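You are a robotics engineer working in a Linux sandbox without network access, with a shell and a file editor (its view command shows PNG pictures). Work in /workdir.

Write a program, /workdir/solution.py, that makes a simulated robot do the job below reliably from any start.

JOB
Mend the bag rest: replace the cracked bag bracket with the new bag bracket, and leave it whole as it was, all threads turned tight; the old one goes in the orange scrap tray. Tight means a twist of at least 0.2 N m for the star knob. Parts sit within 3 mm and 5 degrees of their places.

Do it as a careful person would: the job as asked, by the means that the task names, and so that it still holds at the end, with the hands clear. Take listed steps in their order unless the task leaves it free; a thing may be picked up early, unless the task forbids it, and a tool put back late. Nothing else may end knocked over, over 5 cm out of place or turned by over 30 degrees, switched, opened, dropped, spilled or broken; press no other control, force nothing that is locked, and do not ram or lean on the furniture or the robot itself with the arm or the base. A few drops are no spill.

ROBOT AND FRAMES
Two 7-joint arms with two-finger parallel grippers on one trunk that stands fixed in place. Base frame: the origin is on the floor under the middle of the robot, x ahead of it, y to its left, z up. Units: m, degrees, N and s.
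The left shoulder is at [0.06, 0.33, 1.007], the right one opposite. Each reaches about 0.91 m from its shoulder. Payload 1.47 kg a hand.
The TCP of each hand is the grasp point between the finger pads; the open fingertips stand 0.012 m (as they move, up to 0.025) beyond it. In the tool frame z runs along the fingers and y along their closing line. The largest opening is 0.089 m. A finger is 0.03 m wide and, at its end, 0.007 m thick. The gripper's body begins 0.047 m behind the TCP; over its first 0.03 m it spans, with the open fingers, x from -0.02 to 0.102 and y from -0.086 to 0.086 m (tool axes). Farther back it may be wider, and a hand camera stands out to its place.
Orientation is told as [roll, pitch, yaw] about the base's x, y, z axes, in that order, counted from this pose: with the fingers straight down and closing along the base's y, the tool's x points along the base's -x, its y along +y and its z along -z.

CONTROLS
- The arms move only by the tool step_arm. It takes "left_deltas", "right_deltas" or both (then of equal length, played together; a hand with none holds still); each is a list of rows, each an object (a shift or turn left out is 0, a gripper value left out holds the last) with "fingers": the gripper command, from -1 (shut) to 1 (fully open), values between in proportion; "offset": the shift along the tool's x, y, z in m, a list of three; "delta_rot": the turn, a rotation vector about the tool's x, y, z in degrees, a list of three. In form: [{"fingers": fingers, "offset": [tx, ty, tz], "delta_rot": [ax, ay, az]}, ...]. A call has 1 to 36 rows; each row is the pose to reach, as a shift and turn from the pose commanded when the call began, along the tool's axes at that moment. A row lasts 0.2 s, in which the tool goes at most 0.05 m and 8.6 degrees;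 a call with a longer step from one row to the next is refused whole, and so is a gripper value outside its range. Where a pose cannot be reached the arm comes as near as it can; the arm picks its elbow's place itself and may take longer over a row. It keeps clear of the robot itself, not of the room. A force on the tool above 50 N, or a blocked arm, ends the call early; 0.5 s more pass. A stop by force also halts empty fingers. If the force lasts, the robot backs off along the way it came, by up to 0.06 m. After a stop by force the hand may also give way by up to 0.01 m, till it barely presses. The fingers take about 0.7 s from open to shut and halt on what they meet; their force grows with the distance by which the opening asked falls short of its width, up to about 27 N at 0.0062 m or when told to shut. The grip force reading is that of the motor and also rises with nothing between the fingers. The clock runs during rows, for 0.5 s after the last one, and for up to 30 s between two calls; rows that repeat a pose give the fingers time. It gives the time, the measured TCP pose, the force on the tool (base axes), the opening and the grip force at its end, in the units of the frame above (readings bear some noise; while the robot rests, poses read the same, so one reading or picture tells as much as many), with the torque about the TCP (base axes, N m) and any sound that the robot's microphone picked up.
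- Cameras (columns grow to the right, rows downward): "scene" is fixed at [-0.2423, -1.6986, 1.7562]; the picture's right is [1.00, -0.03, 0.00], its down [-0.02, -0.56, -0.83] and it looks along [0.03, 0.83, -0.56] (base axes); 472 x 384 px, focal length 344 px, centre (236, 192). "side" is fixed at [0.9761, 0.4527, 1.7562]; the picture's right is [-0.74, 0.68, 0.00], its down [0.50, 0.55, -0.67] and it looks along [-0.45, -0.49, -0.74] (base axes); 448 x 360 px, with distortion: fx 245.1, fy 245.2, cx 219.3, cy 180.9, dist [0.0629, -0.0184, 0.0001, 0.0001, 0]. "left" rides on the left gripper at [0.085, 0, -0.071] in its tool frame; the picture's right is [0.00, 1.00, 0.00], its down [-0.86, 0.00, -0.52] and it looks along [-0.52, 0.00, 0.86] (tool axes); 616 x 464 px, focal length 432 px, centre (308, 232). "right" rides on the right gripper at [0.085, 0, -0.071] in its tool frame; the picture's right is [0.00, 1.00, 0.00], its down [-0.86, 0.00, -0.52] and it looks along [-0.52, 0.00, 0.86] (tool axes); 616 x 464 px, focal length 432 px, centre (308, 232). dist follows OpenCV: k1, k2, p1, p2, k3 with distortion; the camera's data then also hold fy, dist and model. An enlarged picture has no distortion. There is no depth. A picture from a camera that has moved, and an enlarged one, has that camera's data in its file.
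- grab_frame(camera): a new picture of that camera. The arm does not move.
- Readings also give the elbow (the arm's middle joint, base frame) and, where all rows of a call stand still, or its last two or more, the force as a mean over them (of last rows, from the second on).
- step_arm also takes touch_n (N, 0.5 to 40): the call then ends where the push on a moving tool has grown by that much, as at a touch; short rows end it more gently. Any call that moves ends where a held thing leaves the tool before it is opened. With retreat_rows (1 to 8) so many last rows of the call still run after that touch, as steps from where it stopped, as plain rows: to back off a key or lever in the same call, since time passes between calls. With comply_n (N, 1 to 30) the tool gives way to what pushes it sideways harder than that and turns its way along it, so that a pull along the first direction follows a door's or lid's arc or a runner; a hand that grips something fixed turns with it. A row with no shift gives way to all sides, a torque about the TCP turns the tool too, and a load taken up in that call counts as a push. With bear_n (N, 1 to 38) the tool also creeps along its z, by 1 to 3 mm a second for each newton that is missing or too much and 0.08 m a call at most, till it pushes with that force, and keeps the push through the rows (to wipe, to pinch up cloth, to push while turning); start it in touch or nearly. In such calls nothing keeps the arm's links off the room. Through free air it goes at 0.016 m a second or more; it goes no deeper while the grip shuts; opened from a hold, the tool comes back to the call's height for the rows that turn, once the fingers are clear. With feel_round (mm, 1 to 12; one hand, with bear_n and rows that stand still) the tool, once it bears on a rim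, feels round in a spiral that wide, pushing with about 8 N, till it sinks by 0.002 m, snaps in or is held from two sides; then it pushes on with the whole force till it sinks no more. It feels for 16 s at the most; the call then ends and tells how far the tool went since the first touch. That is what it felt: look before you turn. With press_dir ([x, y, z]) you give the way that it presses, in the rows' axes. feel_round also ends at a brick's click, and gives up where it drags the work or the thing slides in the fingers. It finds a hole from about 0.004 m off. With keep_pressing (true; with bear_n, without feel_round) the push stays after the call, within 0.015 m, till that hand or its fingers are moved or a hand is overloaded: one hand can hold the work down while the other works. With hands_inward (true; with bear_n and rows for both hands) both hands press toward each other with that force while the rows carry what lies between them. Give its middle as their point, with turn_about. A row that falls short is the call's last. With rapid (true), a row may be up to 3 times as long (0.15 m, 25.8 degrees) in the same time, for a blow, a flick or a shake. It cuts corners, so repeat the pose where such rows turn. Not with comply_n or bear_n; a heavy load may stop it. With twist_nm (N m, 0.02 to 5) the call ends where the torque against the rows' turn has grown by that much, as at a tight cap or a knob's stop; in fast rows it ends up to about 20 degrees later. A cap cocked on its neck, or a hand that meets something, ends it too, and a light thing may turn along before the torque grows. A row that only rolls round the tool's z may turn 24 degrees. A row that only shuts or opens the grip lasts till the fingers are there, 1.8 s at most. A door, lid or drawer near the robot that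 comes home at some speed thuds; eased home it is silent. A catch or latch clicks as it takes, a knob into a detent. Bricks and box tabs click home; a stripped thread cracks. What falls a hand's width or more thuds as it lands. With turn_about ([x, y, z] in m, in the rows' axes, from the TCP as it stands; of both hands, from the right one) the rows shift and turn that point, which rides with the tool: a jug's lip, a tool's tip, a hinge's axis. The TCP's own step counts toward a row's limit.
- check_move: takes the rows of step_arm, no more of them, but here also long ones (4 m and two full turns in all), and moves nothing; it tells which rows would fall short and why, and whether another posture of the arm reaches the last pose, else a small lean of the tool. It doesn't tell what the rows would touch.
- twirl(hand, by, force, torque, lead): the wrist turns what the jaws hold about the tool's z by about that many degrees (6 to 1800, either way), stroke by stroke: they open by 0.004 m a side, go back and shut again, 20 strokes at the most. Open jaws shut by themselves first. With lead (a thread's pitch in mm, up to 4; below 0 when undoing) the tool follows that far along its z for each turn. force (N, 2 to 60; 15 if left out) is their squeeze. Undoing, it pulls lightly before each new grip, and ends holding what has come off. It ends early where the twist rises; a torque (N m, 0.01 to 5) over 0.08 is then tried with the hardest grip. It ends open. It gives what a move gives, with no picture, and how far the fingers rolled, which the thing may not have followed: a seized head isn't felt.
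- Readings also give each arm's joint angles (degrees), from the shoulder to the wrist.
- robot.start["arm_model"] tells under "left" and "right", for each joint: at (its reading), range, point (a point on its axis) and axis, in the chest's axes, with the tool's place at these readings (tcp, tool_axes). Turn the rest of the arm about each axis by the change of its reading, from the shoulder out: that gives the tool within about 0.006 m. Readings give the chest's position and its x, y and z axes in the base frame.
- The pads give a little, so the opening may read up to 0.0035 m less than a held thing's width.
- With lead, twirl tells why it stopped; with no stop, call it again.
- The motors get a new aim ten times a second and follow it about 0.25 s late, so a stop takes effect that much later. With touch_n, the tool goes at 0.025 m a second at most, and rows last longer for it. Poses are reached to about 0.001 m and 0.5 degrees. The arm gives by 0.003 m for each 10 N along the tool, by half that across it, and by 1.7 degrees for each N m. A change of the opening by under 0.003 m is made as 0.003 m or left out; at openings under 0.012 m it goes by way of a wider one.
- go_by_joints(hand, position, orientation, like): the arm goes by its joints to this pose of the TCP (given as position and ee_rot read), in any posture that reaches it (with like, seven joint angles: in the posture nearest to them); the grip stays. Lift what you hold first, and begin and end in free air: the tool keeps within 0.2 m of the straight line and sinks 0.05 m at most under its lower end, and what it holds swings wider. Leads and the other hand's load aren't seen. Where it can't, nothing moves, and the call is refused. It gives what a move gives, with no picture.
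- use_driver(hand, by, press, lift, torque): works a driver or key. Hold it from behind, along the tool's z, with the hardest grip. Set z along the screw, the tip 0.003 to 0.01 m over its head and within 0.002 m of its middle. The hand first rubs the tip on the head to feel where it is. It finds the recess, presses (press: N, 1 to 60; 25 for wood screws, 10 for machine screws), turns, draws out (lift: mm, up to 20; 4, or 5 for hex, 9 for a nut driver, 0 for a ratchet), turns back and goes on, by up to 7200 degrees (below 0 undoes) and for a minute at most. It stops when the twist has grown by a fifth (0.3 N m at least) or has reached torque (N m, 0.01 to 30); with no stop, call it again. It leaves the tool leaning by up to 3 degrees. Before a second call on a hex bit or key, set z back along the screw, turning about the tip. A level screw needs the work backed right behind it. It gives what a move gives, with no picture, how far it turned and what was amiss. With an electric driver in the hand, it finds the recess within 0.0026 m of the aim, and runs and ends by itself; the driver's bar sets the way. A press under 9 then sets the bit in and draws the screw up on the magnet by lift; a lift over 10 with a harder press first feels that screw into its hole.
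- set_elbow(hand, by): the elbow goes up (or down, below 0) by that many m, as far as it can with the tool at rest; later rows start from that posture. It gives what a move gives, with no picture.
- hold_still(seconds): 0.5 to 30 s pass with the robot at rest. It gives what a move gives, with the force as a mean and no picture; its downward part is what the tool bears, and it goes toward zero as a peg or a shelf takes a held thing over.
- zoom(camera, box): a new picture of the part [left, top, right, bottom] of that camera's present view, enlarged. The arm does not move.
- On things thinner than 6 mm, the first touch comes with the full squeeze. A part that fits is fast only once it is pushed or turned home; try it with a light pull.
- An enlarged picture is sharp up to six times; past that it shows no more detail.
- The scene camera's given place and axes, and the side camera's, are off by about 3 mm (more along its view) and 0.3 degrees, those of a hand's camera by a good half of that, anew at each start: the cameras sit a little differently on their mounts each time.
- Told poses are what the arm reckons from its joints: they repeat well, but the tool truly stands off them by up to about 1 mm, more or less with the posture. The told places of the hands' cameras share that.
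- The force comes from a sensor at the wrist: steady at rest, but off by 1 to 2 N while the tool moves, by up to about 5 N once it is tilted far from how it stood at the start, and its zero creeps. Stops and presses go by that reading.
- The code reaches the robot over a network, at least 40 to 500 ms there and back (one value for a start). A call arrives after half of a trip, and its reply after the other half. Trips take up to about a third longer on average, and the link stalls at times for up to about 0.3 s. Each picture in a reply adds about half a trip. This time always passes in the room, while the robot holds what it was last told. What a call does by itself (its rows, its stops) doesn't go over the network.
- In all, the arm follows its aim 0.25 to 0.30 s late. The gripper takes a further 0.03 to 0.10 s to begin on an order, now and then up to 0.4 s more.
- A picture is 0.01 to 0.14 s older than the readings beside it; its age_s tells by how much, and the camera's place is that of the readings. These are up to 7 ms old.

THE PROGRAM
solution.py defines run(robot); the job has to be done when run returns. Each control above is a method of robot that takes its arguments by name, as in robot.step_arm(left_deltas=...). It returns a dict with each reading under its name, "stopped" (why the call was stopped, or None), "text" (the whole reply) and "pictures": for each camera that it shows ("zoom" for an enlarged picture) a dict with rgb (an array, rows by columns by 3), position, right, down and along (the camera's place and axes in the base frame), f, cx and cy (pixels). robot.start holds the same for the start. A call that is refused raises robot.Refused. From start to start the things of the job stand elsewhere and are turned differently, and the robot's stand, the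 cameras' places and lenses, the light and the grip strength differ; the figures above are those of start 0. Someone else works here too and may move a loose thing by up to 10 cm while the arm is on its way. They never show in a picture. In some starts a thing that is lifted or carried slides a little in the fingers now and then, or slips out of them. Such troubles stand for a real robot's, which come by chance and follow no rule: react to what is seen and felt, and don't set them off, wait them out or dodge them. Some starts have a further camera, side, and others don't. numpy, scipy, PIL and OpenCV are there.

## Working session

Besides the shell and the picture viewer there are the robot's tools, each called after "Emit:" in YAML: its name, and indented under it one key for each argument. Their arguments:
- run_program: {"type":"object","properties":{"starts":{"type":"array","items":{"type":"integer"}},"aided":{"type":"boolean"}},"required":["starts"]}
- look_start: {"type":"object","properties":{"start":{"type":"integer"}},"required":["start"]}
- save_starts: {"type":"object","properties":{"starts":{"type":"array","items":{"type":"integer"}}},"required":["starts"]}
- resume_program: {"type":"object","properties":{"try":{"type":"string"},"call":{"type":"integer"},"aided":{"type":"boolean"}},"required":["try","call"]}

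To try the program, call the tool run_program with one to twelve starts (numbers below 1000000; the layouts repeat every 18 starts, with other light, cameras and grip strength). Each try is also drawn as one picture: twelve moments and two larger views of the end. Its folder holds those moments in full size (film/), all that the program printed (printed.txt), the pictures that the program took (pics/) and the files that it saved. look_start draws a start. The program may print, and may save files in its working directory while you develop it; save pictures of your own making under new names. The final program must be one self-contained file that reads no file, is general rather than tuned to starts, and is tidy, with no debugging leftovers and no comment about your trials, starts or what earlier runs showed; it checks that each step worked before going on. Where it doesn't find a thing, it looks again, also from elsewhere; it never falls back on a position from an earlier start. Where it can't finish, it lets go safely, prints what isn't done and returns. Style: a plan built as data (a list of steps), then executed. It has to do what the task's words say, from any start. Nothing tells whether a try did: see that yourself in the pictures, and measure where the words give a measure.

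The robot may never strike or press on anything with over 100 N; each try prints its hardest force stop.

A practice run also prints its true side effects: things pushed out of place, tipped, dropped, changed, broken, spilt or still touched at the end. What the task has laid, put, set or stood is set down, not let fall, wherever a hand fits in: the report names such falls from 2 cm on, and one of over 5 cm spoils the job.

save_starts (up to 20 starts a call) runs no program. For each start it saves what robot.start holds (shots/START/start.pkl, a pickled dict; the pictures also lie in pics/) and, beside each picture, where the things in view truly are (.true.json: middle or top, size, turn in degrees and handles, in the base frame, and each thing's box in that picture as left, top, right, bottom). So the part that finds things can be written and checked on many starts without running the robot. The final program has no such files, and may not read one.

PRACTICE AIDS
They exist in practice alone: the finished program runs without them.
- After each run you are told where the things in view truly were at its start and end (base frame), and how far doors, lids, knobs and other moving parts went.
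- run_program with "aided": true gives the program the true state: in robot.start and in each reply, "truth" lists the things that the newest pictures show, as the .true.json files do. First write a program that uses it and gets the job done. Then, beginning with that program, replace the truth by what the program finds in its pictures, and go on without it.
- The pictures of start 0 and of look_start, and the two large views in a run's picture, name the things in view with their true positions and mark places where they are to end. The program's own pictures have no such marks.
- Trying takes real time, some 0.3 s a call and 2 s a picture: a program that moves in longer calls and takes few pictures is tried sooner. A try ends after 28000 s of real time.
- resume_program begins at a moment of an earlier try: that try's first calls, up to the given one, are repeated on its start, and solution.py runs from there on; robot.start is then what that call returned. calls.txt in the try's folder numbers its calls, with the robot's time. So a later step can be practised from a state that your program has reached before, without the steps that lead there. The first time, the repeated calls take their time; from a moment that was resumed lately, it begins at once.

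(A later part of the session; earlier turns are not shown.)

Emit:
run_program:
  starts: [200,201,202,203,204,205,206,207,208]
  aided: false

```text
start 200: the program ran to its end; ended at 580 s after 258 calls; force stops 0; side effects: none; picture: runs/032_start200/film.png
truly, at the start (base frame, m): new bag bracket middle [0.692, -0.284, 0.765], turned -178.0 degrees; clamp plate middle [0.68, -0.075, 0.802], turned -90.0 degrees; star knob middle [0.68, -0.041, 0.815], turned -90.0 degrees; star knob middle [0.68, -0.109, 0.815], turned -90.0 degrees; cracked bag bracket middle [0.68, -0.075, 0.807], turned -90.0 degrees; scrap top [0.689, 0.139, 0.744], turned 9.0 degrees; green plug middle [0.547, -0.454, 0.746], turned 0.0 degrees; yellow plug middle [0.596, -0.46, 0.746], turned 180.0 degrees; red plug middle [0.635, -0.439, 0.746], turned 0.0 degrees; blue plug middle [0.679, -0.434, 0.746], turned 0.0 degrees; green grinding wheel middle [0.65, 0.285, 0.78], turned -90.0 degrees
truly, at the end (base frame, m): new bag bracket middle [0.679, -0.076, 0.807], turned -90.0 degrees; clamp plate middle [0.681, -0.075, 0.802], turned -90.0 degrees; star knob middle [0.68, -0.041, 0.815], turned -125.0 degrees; star knob middle [0.68, -0.109, 0.815], turned -91.0 degrees; cracked bag bracket middle [0.69, 0.14, 0.769], turned 9.0 degrees; scrap top [0.689, 0.139, 0.744], turned 9.0 degrees; reducing bush middle [0.57, 0.375, 0.749], turned -90.0 degrees; green plug middle [0.547, -0.454, 0.746], turned 0.0 degrees; paper blotter middle [0.585, 0.46, 0.758], turned -90.0 degrees; green grinding wheel middle [0.65, 0.285, 0.78], turned -90.0 degrees; brass hand nut middle [0.645, 0.388, 0.748], turned -90.0 degrees; blotter rest middle [0.585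, 0.505, 0.751], turned -90.0 degrees; round wooden prop middle [0.65, 0.285, 0.755], turned -90.0 degrees; red plug middle [0.635, -0.439, 0.746], turned 0.0 degrees; paper blotter middle [0.585, 0.55, 0.758], turned -90.0 degrees; blue plug middle [0.679, -0.434, 0.746], turned 0.0 degrees
Done: the new bracket is fitted, both knobs are tight and the cracked bracket is in the tray.

start 201: the program ran to its end; ended at 589 s after 266 calls; force stops 0; side effects: none; picture: runs/032_start201/film.png
truly, at the start (base frame, m): new bag bracket middle [0.579, -0.096, 0.765], turned 103.0 degrees; clamp plate middle [0.68, -0.025, 0.802], turned -90.0 degrees; star knob middle [0.68, 0.009, 0.815], turned -90.0 degrees; star knob middle [0.68, -0.059, 0.815], turned -90.0 degrees; cracked bag bracket middle [0.68, -0.025, 0.807], turned -90.0 degrees; scrap top [0.657, 0.181, 0.744], turned 17.0 degrees
truly, at the end (base frame, m): new bag bracket middle [0.68, -0.025, 0.807], turned 90.0 degrees; clamp plate middle [0.68, -0.026, 0.802], turned -90.0 degrees; star knob middle [0.68, 0.009, 0.815], turned -101.0 degrees; star knob middle [0.68, -0.059, 0.815], turned -121.0 degrees; cracked bag bracket middle [0.658, 0.182, 0.769], turned -163.0 degrees; scrap top [0.657, 0.181, 0.744], turned 17.0 degrees; green plug middle [0.547, -0.404, 0.746], turned 0.0 degrees; green grinding wheel middle [0.65, 0.335, 0.78], turned -90.0 degrees; yellow plug middle [0.597, -0.41, 0.746], turned -180.0 degrees; red plug middle [0.635, -0.388, 0.746], turned 0.0 degrees; round wooden prop middle [0.65, 0.335, 0.755], turned -90.0 degrees; blue plug middle [0.679, -0.383, 0.746], turned 0.0 degrees; blotter rest middle [0.585, 0.555, 0.751], turned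 -90.0 degrees; orange scrap tray middle [0.657, 0.181, 0.755], turned 17.0 degrees
Done: the new bracket is fitted, both knobs are tight and the cracked bracket is in the tray.

start 202: the program ran to its end; ended at 650 s after 249 calls; force stops 0; side effects: none; picture: runs/032_start202/film.png
truly, at the start (base frame, m): new bag bracket middle [0.577, -0.07, 0.765], turned 100.0 degrees; clamp plate middle [0.68, -0.075, 0.802], turned -90.0 degrees; star knob middle [0.68, -0.041, 0.815], turned -90.0 degrees; star knob middle [0.68, -0.109, 0.815], turned -90.0 degrees; cracked bag bracket middle [0.68, -0.075, 0.807], turned -90.0 degrees; scrap top [0.662, 0.114, 0.744], turned 5.0 degrees; green plug middle [0.547, -0.454, 0.746], turned 0.0 degrees; yellow plug middle [0.596, -0.46, 0.746], turned 180.0 degrees; red plug middle [0.635, -0.439, 0.746], turned 0.0 degrees
truly, at the end (base frame, m): new bag bracket middle [0.681, -0.075, 0.807], turned 90.0 degrees; clamp plate middle [0.679, -0.075, 0.802], turned -90.0 degrees; star knob middle [0.68, -0.041, 0.815], turned -96.0 degrees; star knob middle [0.68, -0.109, 0.815], turned 178.0 degrees; cracked bag bracket middle [0.662, 0.114, 0.769], turned -175.0 degrees; scrap top [0.662, 0.114, 0.744], turned 5.0 degrees; reducing bush middle [0.57, 0.375, 0.749], turned -90.0 degrees; green plug middle [0.547, -0.454, 0.746], turned 0.0 degrees; paper blotter middle [0.585, 0.46, 0.758], turned -90.0 degrees; green grinding wheel middle [0.65, 0.285, 0.78], turned -90.0 degrees; brass hand nut middle [0.645, 0.388, 0.748], turned -90.0 degrees; blotter rest middle [0.585, 0.505, 0.751], turned -90.0 degrees; round wooden prop middle [0.65, 0.285, 0.755], turned -90.0 degrees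; red plug middle [0.635, -0.439, 0.746], turned 0.0 degrees; paper blotter middle [0.585, 0.55, 0.758], turned -90.0 degrees; blue plug middle [0.679, -0.434, 0.746], turned 0.0 degrees
Done: the new bracket is fitted, both knobs are tight and the cracked bracket is in the tray.

start 203: the program ran to its end; ended at 625 s after 280 calls; force stops 0; side effects: none; picture: runs/032_start203/film.png
truly, at the start (base frame, m): new bag bracket middle [0.621, -0.288, 0.765], turned -35.0 degrees; clamp plate middle [0.68, -0.075, 0.802], turned -90.0 degrees; star knob middle [0.68, -0.041, 0.815], turned -90.0 degrees; star knob middle [0.68, -0.109, 0.815], turned -90.0 degrees; cracked bag bracket middle [0.68, -0.075, 0.807], turned -90.0 degrees; scrap top [0.681, 0.121, 0.744], turned 5.0 degrees; green grinding wheel middle [0.65, 0.285, 0.78], turned -90.0 degrees; round wooden prop middle [0.65, 0.285, 0.755], turned -90.0 degrees; orange scrap tray middle [0.681, 0.121, 0.755], turned 5.0 degrees; green plug middle [0.547, -0.454, 0.746], turned 0.0 degrees; reducing bush middle [0.57, 0.375, 0.749], turned -90.0 degrees; yellow plug middle [0.596, -0.46, 0.746], turned 180.0 degrees; red plug middle [0.635, -0.439, 0.746], turned 0.0 degrees; brass hand nut middle [0.645, 0.388, 0.748], turned -90.0 degrees
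truly, at the end (base frame, m): new bag bracket middle [0.681, -0.074, 0.807], turned -90.0 degrees; clamp plate middle [0.68, -0.075, 0.802], turned -89.0 degrees; star knob middle [0.68, -0.041, 0.815], turned -127.0 degrees; star knob middle [0.68, -0.109, 0.815], turned -92.0 degrees; cracked bag bracket middle [0.691, 0.122, 0.769], turned -175.0 degrees; scrap top [0.681, 0.121, 0.744], turned 5.0 degrees; reducing bush middle [0.57, 0.375, 0.749], turned -90.0 degrees; green plug middle [0.547, -0.454, 0.746], turned 0.0 degrees; paper blotter middle [0.585, 0.46, 0.758], turned -90.0 degrees; green grinding wheel middle [0.65, 0.285, 0.78], turned -90.0 degrees; yellow plug middle [0.596, -0.46, 0.746], turned 180.0 degrees; brass hand nut middle [0.645, 0.388, 0.748], turned -90.0 degrees; blotter rest middle [0.585, 0.505, 0.751], turned -90.0 degrees; red plug middle [0.635, -0.439, 0.746], turned 0.0 degrees; paper blotter middle [0.585, 0.55, 0.758], turned -90.0 degrees; blue plug middle [0.679, -0.434, 0.746], turned 0.0 degrees
Trouble (put the clamp plate back): the fingers shut to 0.000 m, not on the clamp plate
Trouble (put the clamp plate back): the clamp plate left the fingers
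Done: the new bracket is fitted, both knobs are tight and the cracked bracket is in the tray.

start 204: the program ran to its end; ended at 759 s after 288 calls; force stops 0; side effects: none; picture: runs/032_start204/film.png
truly, at the start (base frame, m): new bag bracket middle [0.572, -0.061, 0.765], turned -110.0 degrees; clamp plate middle [0.68, -0.025, 0.802], turned -90.0 degrees; star knob middle [0.68, 0.009, 0.815], turned -90.0 degrees; star knob middle [0.68, -0.059, 0.815], turned -90.0 degrees; cracked bag bracket middle [0.68, -0.025, 0.807], turned -90.0 degrees; scrap top [0.666, 0.2, 0.744], turned 2.0 degrees; green grinding wheel middle [0.65, 0.335, 0.78], turned -90.0 degrees; orange scrap tray middle [0.666, 0.2, 0.755], turned 2.0 degrees; round wooden prop middle [0.65, 0.335, 0.755], turned -90.0 degrees; reducing bush middle [0.57, 0.425, 0.749], turned -90.0 degrees; green plug middle [0.547, -0.404, 0.746], turned 0.0 degrees; yellow plug middle [0.597, -0.41, 0.746], turned 180.0 degrees; red plug middle [0.635, -0.389, 0.746], turned 0.0 degrees; brass hand nut middle [0.645, 0.438, 0.748], turned -90.0 degrees; paper blotter middle [0.585, 0.51, 0.758], turned -90.0 degrees; blue plug middle [0.679, -0.384, 0.746], turned 0.0 degrees
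truly, at the end (base frame, m): new bag bracket middle [0.681, -0.026, 0.807], turned -90.0 degrees; clamp plate middle [0.68, -0.024, 0.802], turned -90.0 degrees; star knob middle [0.68, 0.009, 0.815], turned -165.0 degrees; star knob middle [0.68, -0.059, 0.815], turned -90.0 degrees; cracked bag bracket middle [0.667, 0.201, 0.769], turned -179.0 degrees; scrap top [0.666, 0.2, 0.744], turned 2.0 degrees; green plug middle [0.547, -0.404, 0.746], turned 0.0 degrees; reducing bush middle [0.57, 0.425, 0.749], turned -90.0 degrees; green grinding wheel middle [0.65, 0.335, 0.78], turned -90.0 degrees; yellow plug middle [0.597, -0.41, 0.746], turned 180.0 degrees; paper blotter middle [0.585, 0.51, 0.758], turned -90.0 degrees; red plug middle [0.635, -0.389, 0.746], turned 0.0 degrees; round wooden prop middle [0.65, 0.335, 0.755], turned -90.0 degrees; brass hand nut middle [0.645, 0.438, 0.748], turned -90.0 degrees; blue plug middle [0.679, -0.384, 0.746], turned 0.0 degrees; blotter rest middle [0.585, 0.555, 0.751], turned -90.0 degrees
Trouble (lift off the clamp plate): the clamp plate left the fingers
Done: the new bracket is fitted, both knobs are tight and the cracked bracket is in the tray.

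start 205: the program ran to its end; ended at 583 s after 252 calls; force stops 0; side effects: none; picture: runs/032_start205/film.png
truly, at the start (base frame, m): new bag bracket middle [0.701, -0.279, 0.765], turned -12.0 degrees; clamp plate middle [0.68, -0.075, 0.802], turned -90.0 degrees; star knob middle [0.68, -0.041, 0.815], turned -90.0 degrees; star knob middle [0.68, -0.109, 0.815], turned -90.0 degrees; cracked bag bracket middle [0.68, -0.075, 0.807], turned -90.0 degrees; scrap top [0.674, 0.13, 0.744], turned -15.0 degrees; green grinding wheel middle [0.65, 0.285, 0.78], turned -90.0 degrees; orange scrap tray middle [0.674, 0.13, 0.755], turned -15.0 degrees; round wooden prop middle [0.65, 0.285, 0.755], turned -90.0 degrees; reducing bush middle [0.57, 0.375, 0.749], turned -90.0 degrees; brass hand nut middle [0.645, 0.388, 0.748], turned -90.0 degrees
truly, at the end (base frame, m): new bag bracket middle [0.68, -0.074, 0.807], turned 90.0 degrees; clamp plate middle [0.681, -0.074, 0.802], turned -90.0 degrees; star knob middle [0.68, -0.041, 0.815], turned -127.0 degrees; star knob middle [0.68, -0.109, 0.815], turned -92.0 degrees; cracked bag bracket middle [0.675, 0.13, 0.769], turned -15.0 degrees; scrap top [0.674, 0.13, 0.744], turned -15.0 degrees; reducing bush middle [0.57, 0.375, 0.749], turned -90.0 degrees; green plug middle [0.547, -0.454, 0.746], turned 0.0 degrees; paper blotter middle [0.585, 0.46, 0.758], turned -90.0 degrees; green grinding wheel middle [0.65, 0.285, 0.78], turned -90.0 degrees; yellow plug middle [0.597, -0.46, 0.746], turned -180.0 degrees; brass hand nut middle [0.645, 0.388, 0.748], turned -90.0 degrees; round wooden prop middle [0.65, 0.285, 0.755], turned -90.0 degrees; blotter rest middle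 [0.585, 0.505, 0.751], turned -90.0 degrees; red plug middle [0.635, -0.438, 0.746], turned 0.0 degrees; blue plug middle [0.679, -0.433, 0.746], turned 0.0 degrees
Done: the new bracket is fitted, both knobs are tight and the cracked bracket is in the tray.

start 206: the program ran to its end; ended at 549 s after 236 calls; force stops 0; side effects: none; picture: runs/032_start206/film.png
truly, at the start (base frame, m): new bag bracket middle [0.654, -0.329, 0.765], turned -17.0 degrees; clamp plate middle [0.68, -0.125, 0.802], turned -90.0 degrees; star knob middle [0.68, -0.091, 0.815], turned -90.0 degrees; star knob middle [0.68, -0.159, 0.815], turned -90.0 degrees; cracked bag bracket middle [0.68, -0.125, 0.807], turned -90.0 degrees; scrap top [0.708, 0.092, 0.744], turned -8.0 degrees; green grinding wheel middle [0.65, 0.235, 0.78], turned -90.0 degrees
truly, at the end (base frame, m): new bag bracket middle [0.681, -0.125, 0.807], turned 90.0 degrees; clamp plate middle [0.68, -0.124, 0.802], turned -90.0 degrees; star knob middle [0.68, -0.091, 0.815], turned -124.0 degrees; star knob middle [0.68, -0.159, 0.815], turned -175.0 degrees; cracked bag bracket middle [0.711, 0.091, 0.769], turned 172.0 degrees; scrap top [0.708, 0.092, 0.744], turned -8.0 degrees; reducing bush middle [0.57, 0.325, 0.749], turned -90.0 degrees; paper blotter middle [0.585, 0.41, 0.758], turned -90.0 degrees; green plug middle [0.547, -0.504, 0.746], turned 0.0 degrees; blotter rest middle [0.585, 0.455, 0.751], turned -90.0 degrees; green grinding wheel middle [0.65, 0.235, 0.78], turned -90.0 degrees; brass hand nut middle [0.645, 0.338, 0.748], turned -90.0 degrees; yellow plug middle [0.596, -0.51, 0.746], turned 180.0 degrees; round wooden prop middle [0.65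, 0.235, 0.755], turned -90.0 degrees; red plug middle [0.635, -0.489, 0.746], turned 0.0 degrees; blue plug middle [0.679, -0.484, 0.746], turned 0.0 degrees
Done: the new bracket is fitted, both knobs are tight and the cracked bracket is in the tray.

start 207: the program ran to its end; ended at 549 s after 254 calls; force stops 0; side effects: none; picture: runs/032_start207/film.png
truly, at the start (base frame, m): new bag bracket middle [0.624, -0.158, 0.765], turned -99.0 degrees; clamp plate middle [0.73, -0.125, 0.802], turned -90.0 degrees; star knob middle [0.73, -0.091, 0.815], turned -90.0 degrees; star knob middle [0.73, -0.159, 0.815], turned -90.0 degrees; cracked bag bracket middle [0.73, -0.125, 0.807], turned -90.0 degrees; scrap top [0.704, 0.092, 0.744], turned -6.0 degrees; green grinding wheel middle [0.7, 0.235, 0.78], turned -90.0 degrees; reducing bush middle [0.62, 0.325, 0.749], turned -90.0 degrees; orange scrap tray middle [0.704, 0.092, 0.755], turned -6.0 degrees; round wooden prop middle [0.7, 0.235, 0.755], turned -90.0 degrees; brass hand nut middle [0.695, 0.338, 0.748], turned -90.0 degrees; paper blotter middle [0.635, 0.41, 0.758], turned -90.0 degrees
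truly, at the end (base frame, m): new bag bracket middle [0.731, -0.125, 0.807], turned -90.0 degrees; clamp plate middle [0.73, -0.125, 0.802], turned -90.0 degrees; star knob middle [0.73, -0.091, 0.815], turned -152.0 degrees; star knob middle [0.73, -0.159, 0.815], turned -154.0 degrees; cracked bag bracket middle [0.708, 0.091, 0.769], turned 175.0 degrees; scrap top [0.704, 0.092, 0.744], turned -6.0 degrees; reducing bush middle [0.62, 0.325, 0.749], turned -90.0 degrees; paper blotter middle [0.635, 0.41, 0.758], turned -90.0 degrees; green plug middle [0.597, -0.504, 0.746], turned 0.0 degrees; blotter rest middle [0.635, 0.455, 0.751], turned -90.0 degrees; paper blotter middle [0.635, 0.5, 0.758], turned -90.0 degrees; green grinding wheel middle [0.7, 0.235, 0.78], turned -90.0 degrees; brass hand nut middle [0.695, 0.338, 0.748], turned -90.0 degrees; round wooden prop middle [0.7, 0.235, 0.755], turned -90.0 degrees
Done: the new bracket is fitted, both knobs are tight and the cracked bracket is in the tray.

start 208: the program ran to its end; ended at 1169 s after 444 calls; force stops 0; side effects: none; picture: runs/032_start208/film.png
truly, at the start (base frame, m): new bag bracket middle [0.665, -0.306, 0.765], turned 10.0 degrees; clamp plate middle [0.68, -0.075, 0.802], turned -90.0 degrees; star knob middle [0.68, -0.041, 0.815], turned -90.0 degrees; star knob middle [0.68, -0.109, 0.815], turned -90.0 degrees; cracked bag bracket middle [0.68, -0.075, 0.807], turned -90.0 degrees; scrap top [0.713, 0.123, 0.744], turned -6.0 degrees; green grinding wheel middle [0.65, 0.285, 0.78], turned -90.0 degrees; round wooden prop middle [0.65, 0.285, 0.755], turned -90.0 degrees; orange scrap tray middle [0.713, 0.123, 0.755], turned -6.0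 degrees; reducing bush middle [0.57, 0.375, 0.749], turned -90.0 degrees; brass hand nut middle [0.645, 0.388, 0.748], turned -90.0 degrees; paper blotter middle [0.585, 0.46, 0.758], turned -90.0 degrees
truly, at the end (base frame, m): new bag bracket middle [0.68, -0.075, 0.807], turned 90.0 degrees; clamp plate middle [0.68, -0.075, 0.802], turned -90.0 degrees; star knob middle [0.68, -0.041, 0.815], turned -79.0 degrees; star knob middle [0.68, -0.109, 0.815], turned -150.0 degrees; cracked bag bracket middle [0.715, 0.126, 0.769], turned -6.0 degrees; scrap top [0.711, 0.126, 0.744], turned -6.0 degrees; reducing bush middle [0.57, 0.375, 0.749], turned -90.0 degrees; green plug middle [0.547, -0.454, 0.746], turned 0.0 degrees; paper blotter middle [0.585, 0.46, 0.758], turned -90.0 degrees; green grinding wheel middle [0.65, 0.285, 0.78], turned -90.0 degrees; yellow plug middle [0.596, -0.46, 0.746], turned 180.0 degrees; brass hand nut middle [0.645, 0.388, 0.748], turned -90.0 degrees; blotter rest middle [0.585, 0.505, 0.751], turned -90.0 degrees; round wooden prop middle [0.65, 0.285, 0.755], turned -90.0 degrees; red plug middle [0.635, -0.439, 0.746], turned 0.0 degrees; paper blotter middle [0.585, 0.55, 0.758], turned -90.0 degrees
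Trouble (lay the cracked bracket in the scrap tray): the cracked bracket left the fingers
Trouble (put the clamp plate back): the clamp plate left the fingers
Trouble (screw the first knob tight): the fingers met something on their way round the first knob
Trouble (screw the first knob tight): the fingers met something on their way round the first knob
Done: the new bracket is fitted, both knobs are tight and the cracked bracket is in the tray.
```

View /workdir/runs/032_start208/film.png

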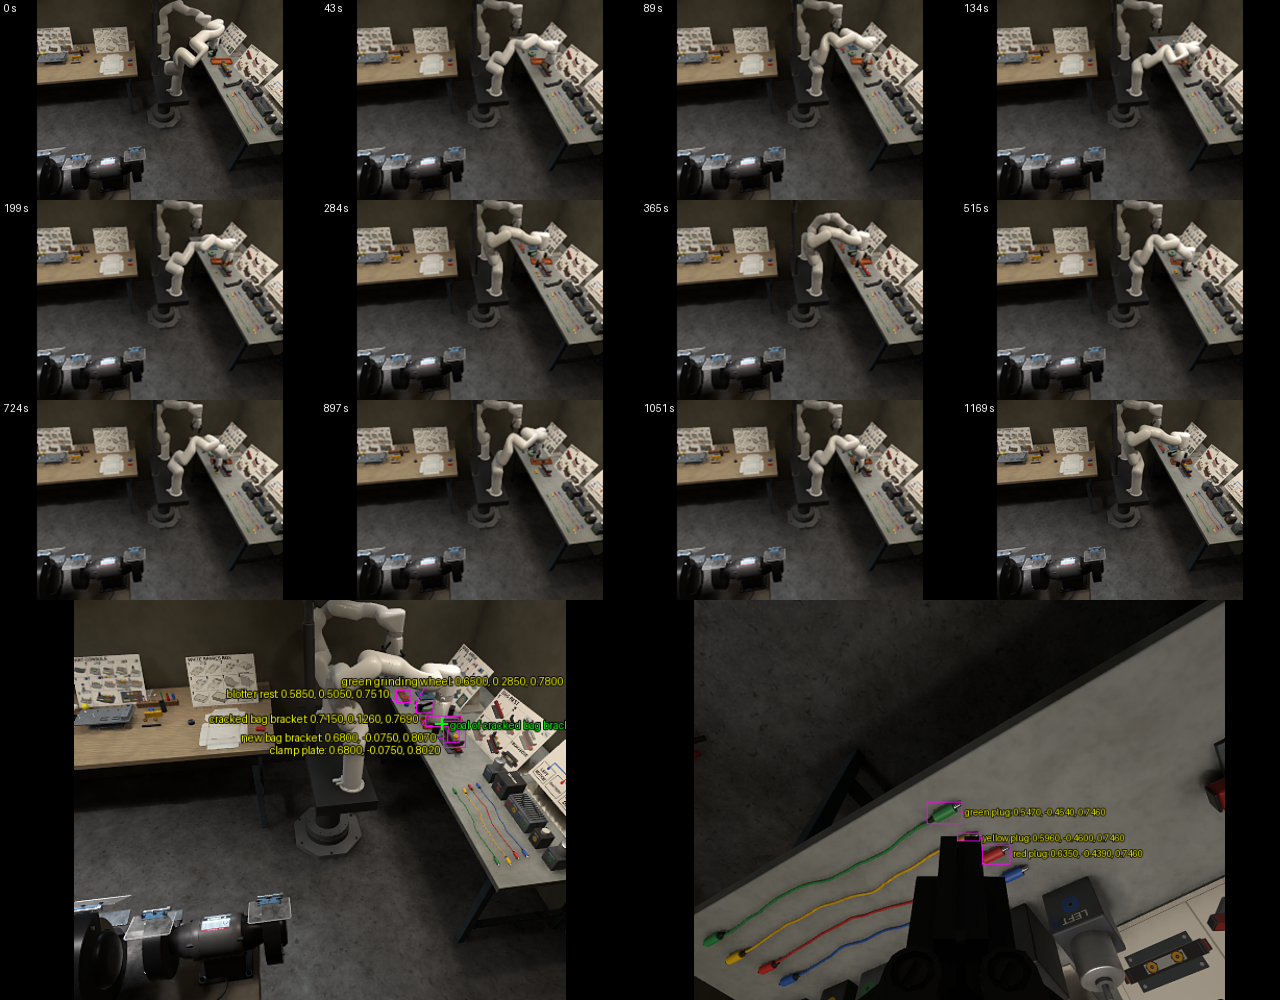

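```bash
cd /workdir && ls runs/032_start208 && head -c 1500 runs/032_start208/calls.txt && echo ... && sed -n '290,445p' runs/032_start208/calls.txt | cut -c1-150
```

```text
calls.txt
film
film.png
pics
printed.txt
solution.py
1 2.1 s step_arm
2 4.1 s step_arm
3 5.4 s set_elbow
4 9.6 s step_arm
5 9.9 s grab_frame
6 12.9 s set_elbow
7 16.2 s step_arm
8 16.6 s grab_frame
9 22.4 s step_arm
10 26.6 s step_arm
11 26.9 s grab_frame
12 29.1 s step_arm
13 29.5 s grab_frame
14 31.6 s step_arm
15 31.9 s grab_frame
16 34.1 s step_arm
17 34.4 s grab_frame
18 36.5 s set_elbow
19 39.1 s step_arm
20 42.9 s step_arm
21 44.1 s step_arm
22 50.3 s step_arm
23 54.2 s step_arm
24 55.5 s set_elbow
25 61.2 s step_arm
26 61.6 s grab_frame
27 63.7 s step_arm
28 64.1 s grab_frame
29 66.2 s step_arm
30 66.6 s grab_frame
31 68.6 s step_arm
32 69.0 s grab_frame
33 71.3 s set_elbow
34 77.4 s step_arm
35 81.0 s step_arm
36 82.4 s set_elbow
37 88.9 s step_arm
38 93.5 s step_arm
39 94.6 s step_arm
40 96.5 s step_arm
41 100.6 s step_arm
42 105.3 s step_arm
43 109.2 s step_arm
44 113.4 s step_arm
45 117.3 s step_arm
46 121.5 s step_arm
47 125.5 s step_arm
48 129.6 s step_arm
49 133.8 s step_arm
50 137.8 s step_arm
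51 141.9 s step_arm
52 146.8 s step_arm
53 150.8 s step_arm
54 152.7 s step_arm
55 155.1 s step_arm
56 158.1 s step_arm
57 161.3 s step_arm
58 162.7 s hold_still
59 164.0 s step_arm
60 166.0 s step_arm
61 166.4 s grab_frame
62 168.3 s set_elbow
63 174.6 s step_arm
64 179.9 s step_arm
65 181.1 s step_arm
66 182.9 s step_arm
67 187.0 s step_arm
68 191.3 s step_arm
69 195.2 s step_arm
70 199.3 s step_arm
71 203.4 s step_arm
72 207.6 s step_arm
73 211.6 s step_arm
74 215.8 s step_arm
75 219.8 s step_arm
76 224.7 s step_arm
77 ...
290 770.6 s grab_frame
291 775.3 s step_arm
292 775.8 s grab_frame
293 780.5 s step_arm
294 780.9 s grab_frame
295 785.5 s step_arm
296 785.9 s grab_frame
297 793.9 s step_arm
298 794.3 s grab_frame
299 801.3 s step_arm
300 801.7 s grab_frame
301 806.3 s step_arm
302 806.7 s grab_frame
303 811.3 s step_arm
304 811.7 s grab_frame
305 816.3 s step_arm
306 816.8 s grab_frame
307 825.3 s step_arm
308 827.2 s step_arm
309 827.6 s grab_frame
310 833.4 s step_arm
311 833.8 s grab_frame
312 838.5 s step_arm
313 838.9 s grab_frame
314 843.5 s step_arm
315 843.9 s grab_frame
316 848.5 s step_arm
317 848.9 s grab_frame
318 857.6 s step_arm
319 857.9 s grab_frame
320 864.5 s step_arm
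321 864.9 s grab_frame
322 869.6 s step_arm
323 870.0 s grab_frame
324 874.6 s step_arm
325 874.9 s grab_frame
326 879.6 s step_arm
327 880.0 s grab_frame
328 888.6 s step_arm
329 890.9 s step_arm
330 891.2 s grab_frame
331 896.6 s step_arm
332 897.1 s grab_frame
333 898.7 s set_elbow
334 903.2 s step_arm
335 903.7 s grab_frame
336 908.5 s step_arm
337 908.9 s grab_frame
338 913.6 s step_arm
339 913.9 s grab_frame
340 922.5 s step_arm
341 924.5 s step_arm
342 927.2 s step_arm
343 928.4 s step_arm
344 930.4 s step_arm
345 931.5 s step_arm
346 932.9 s step_arm
347 934.4 s step_arm
348 937.5 s step_arm
349 937.9 s grab_frame
350 939.3 s step_arm
351 940.4 s step_arm
352 941.5 s step_arm
353 943.3 s step_arm
354 944.7 s hold_still
355 948.6 s step_arm
356 950.0 s hold_still
357 951.3 s step_arm
358 953.1 s step_arm
359 958.2 s step_arm
360 959.4 s step_arm
361 961.2 s step_arm
362 965.1 s step_arm
363 969.4 s step_arm
364 973.3 s step_arm
365 977.5 s step_arm
366 981.4 s step_arm
367 985.6 s step_arm
368 989.5 s step_arm
369 993.8 s step_arm
370 997.9 s step_arm
371 1002.3 s step_arm
372 1006.2 s step_arm
373 1010.4 s step_arm
374 1014.5 s step_arm
375 1018.5 s step_arm
376 1020.0 s step_arm
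377 1021.2 s step_arm
378 1022.3 s step_arm
379 1023.3 s step_arm
380 1024.4 s step_arm
381 1025.5 s step_arm
382 1026.6 s step_arm
383 1027.8 s step_arm
384 1029.7 s step_arm
385 1032.2 s step_arm
386 1035.5 s step_arm
387 1036.7 s step_arm
388 1042.0 s step_arm
389 1042.4 s grab_frame
390 1045.0 s step_arm
391 1045.5 s grab_frame
392 1048.5 s step_arm
393 1049.6 s step_arm
394 1050.7 s step_arm
395 1052.6 s step_arm
396 1054.4 s step_arm
397 1056.2 s step_arm
398 1059.5 s step_arm
399 1059.8 s grab_frame
400 1061.2 s step_arm
401 1062.2 s step_arm
402 1063.3 s step_arm
403 1065.7 s step_arm
404 1067.1 s hold_still
405 1068.5 s step_arm
406 1070.3 s step_arm
407 1076.5 s step_arm
408 1077.5 s step_arm
409 1079.4 s step_arm
410 1083.5 s step_arm
411 1087.7 s step_arm
412 1091.6 s step_arm
413 1095.7 s step_arm
414 1099.8 s step_arm
415 1104.0 s step_arm
416 1108.0 s step_arm
417 1112.2 s step_arm
418 1116.2 s step_arm
419 1120.3 s step_arm
420 1124.2 s step_arm
421 1128.4 s step_arm
422 1132.5 s step_arm
423 1136.6 s step_arm
424 1138.0 s step_arm
425 1139.1 s step_arm
426 1140.2 s step_arm
427 1141.3 s step_arm
428 1142.4 s step_arm
429 1143.5 s step_arm
430 1144.6 s step_arm
431 1145.7 s step_arm
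432 1146.8 s step_arm
433 1147.8 s step_arm
434 1148.9 s step_arm
435 1150.1 s step_arm
436 1151.2 s step_arm
437 1152.2 s step_arm
438 1153.3 s step_arm
439 1154.6 s step_arm
440 1156.5 s step_arm
441 1159.0 s step_arm
442 1162.3 s step_arm
443 1163.5 s step_arm
444 1168.8 s step_arm
```

```bash
cd /workdir && ls runs/032_start208/pics/*.png | wc -l && ls runs/032_start208/pics/*.png | tail -48 | xargs -n1 basename | tr '\n' ' '; cat dev/show.sh; cat mont.py
```

```text
99
276_right.png 278_right.png 280_right.png 282_right.png 284_right.png 295_right.png 297_right.png 299_right.png 301_right.png 304_right.png 306_right.png 308_right.png 310_right.png 312_right.png 314_right.png 324_right.png 327_right.png 329_right.png 331_right.png 335_right.png 337_right.png 339_right.png 341_right.png 343_right.png 345_right.png 347_right.png 350_right.png 352_right.png 354_right.png 357_right.png 359_right.png 361_right.png 363_right.png 365_right.png 368_right.png 370_right.png 372_right.png 374_right.png 376_right.png 379_right.png 382_right.png 385_right.png 387_right.png 389_right.png 399_right.png 441_right.png 443_right.png 452_right.png #!/bin/bash
awk -v a=$2 -v b=$3 '{n=substr($1,2)+0} n>=a&&n<=b' /workdir/runs/$1/debug.txt | grep -v "${5:-truth}" | sed 's/     \. /. /; s/stopped in row/row/; s/the force on the tool changed by as much as was asked.*/touch/' | cut -c1-${4:-200}
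import sys,cv2,numpy as np
def mont(files,cols,out,w=616,h=464):
    ims=[]
    for f in files:
        im=cv2.imread(f)
        if im is None: im=np.zeros((h,w,3),np.uint8)
        s=min(w/im.shape[1],h/im.shape[0]); im=cv2.resize(im,None,fx=s,fy=s,interpolation=cv2.INTER_AREA if s<1 else cv2.INTER_CUBIC)
        c=np.zeros((h,w,3),np.uint8); c[:im.shape[0],:im.shape[1]]=im[:h,:w]
        cv2.putText(c,'/'.join(f.split('/')[-3:]).replace('pics/',''),(4,14),0,0.5,(0,255,255),1)
        ims.append(c)
    while len(ims)%cols: ims.append(np.zeros((h,w,3),np.uint8))
    cv2.imwrite(out,np.vstack([np.hstack(ims[i:i+cols]) for i in range(0,len(ims),cols)]))
if __name__=='__main__':
    out,cols,w,h=sys.argv[1],int(sys.argv[2]),int(sys.argv[3]),int(sys.argv[4])
    mont(sys.argv[5:],cols,out,w,h)
```

```bash
cd /workdir && P=runs/032_start208/pics; python mont.py dev/m.png 4 462 348 $(for n in 324 327 329 331 335 337 339 341 343 345 347 350 352 354 357 359 361 363 365 368; do echo $P/${n}_right.png; done); python mont.py dev/m2.png 4 462 348 $(for n in 370 372 374 376 379 382 385 387 389 399 441 443; do echo $P/${n}_right.png; done)
```

```text
(no output)
```

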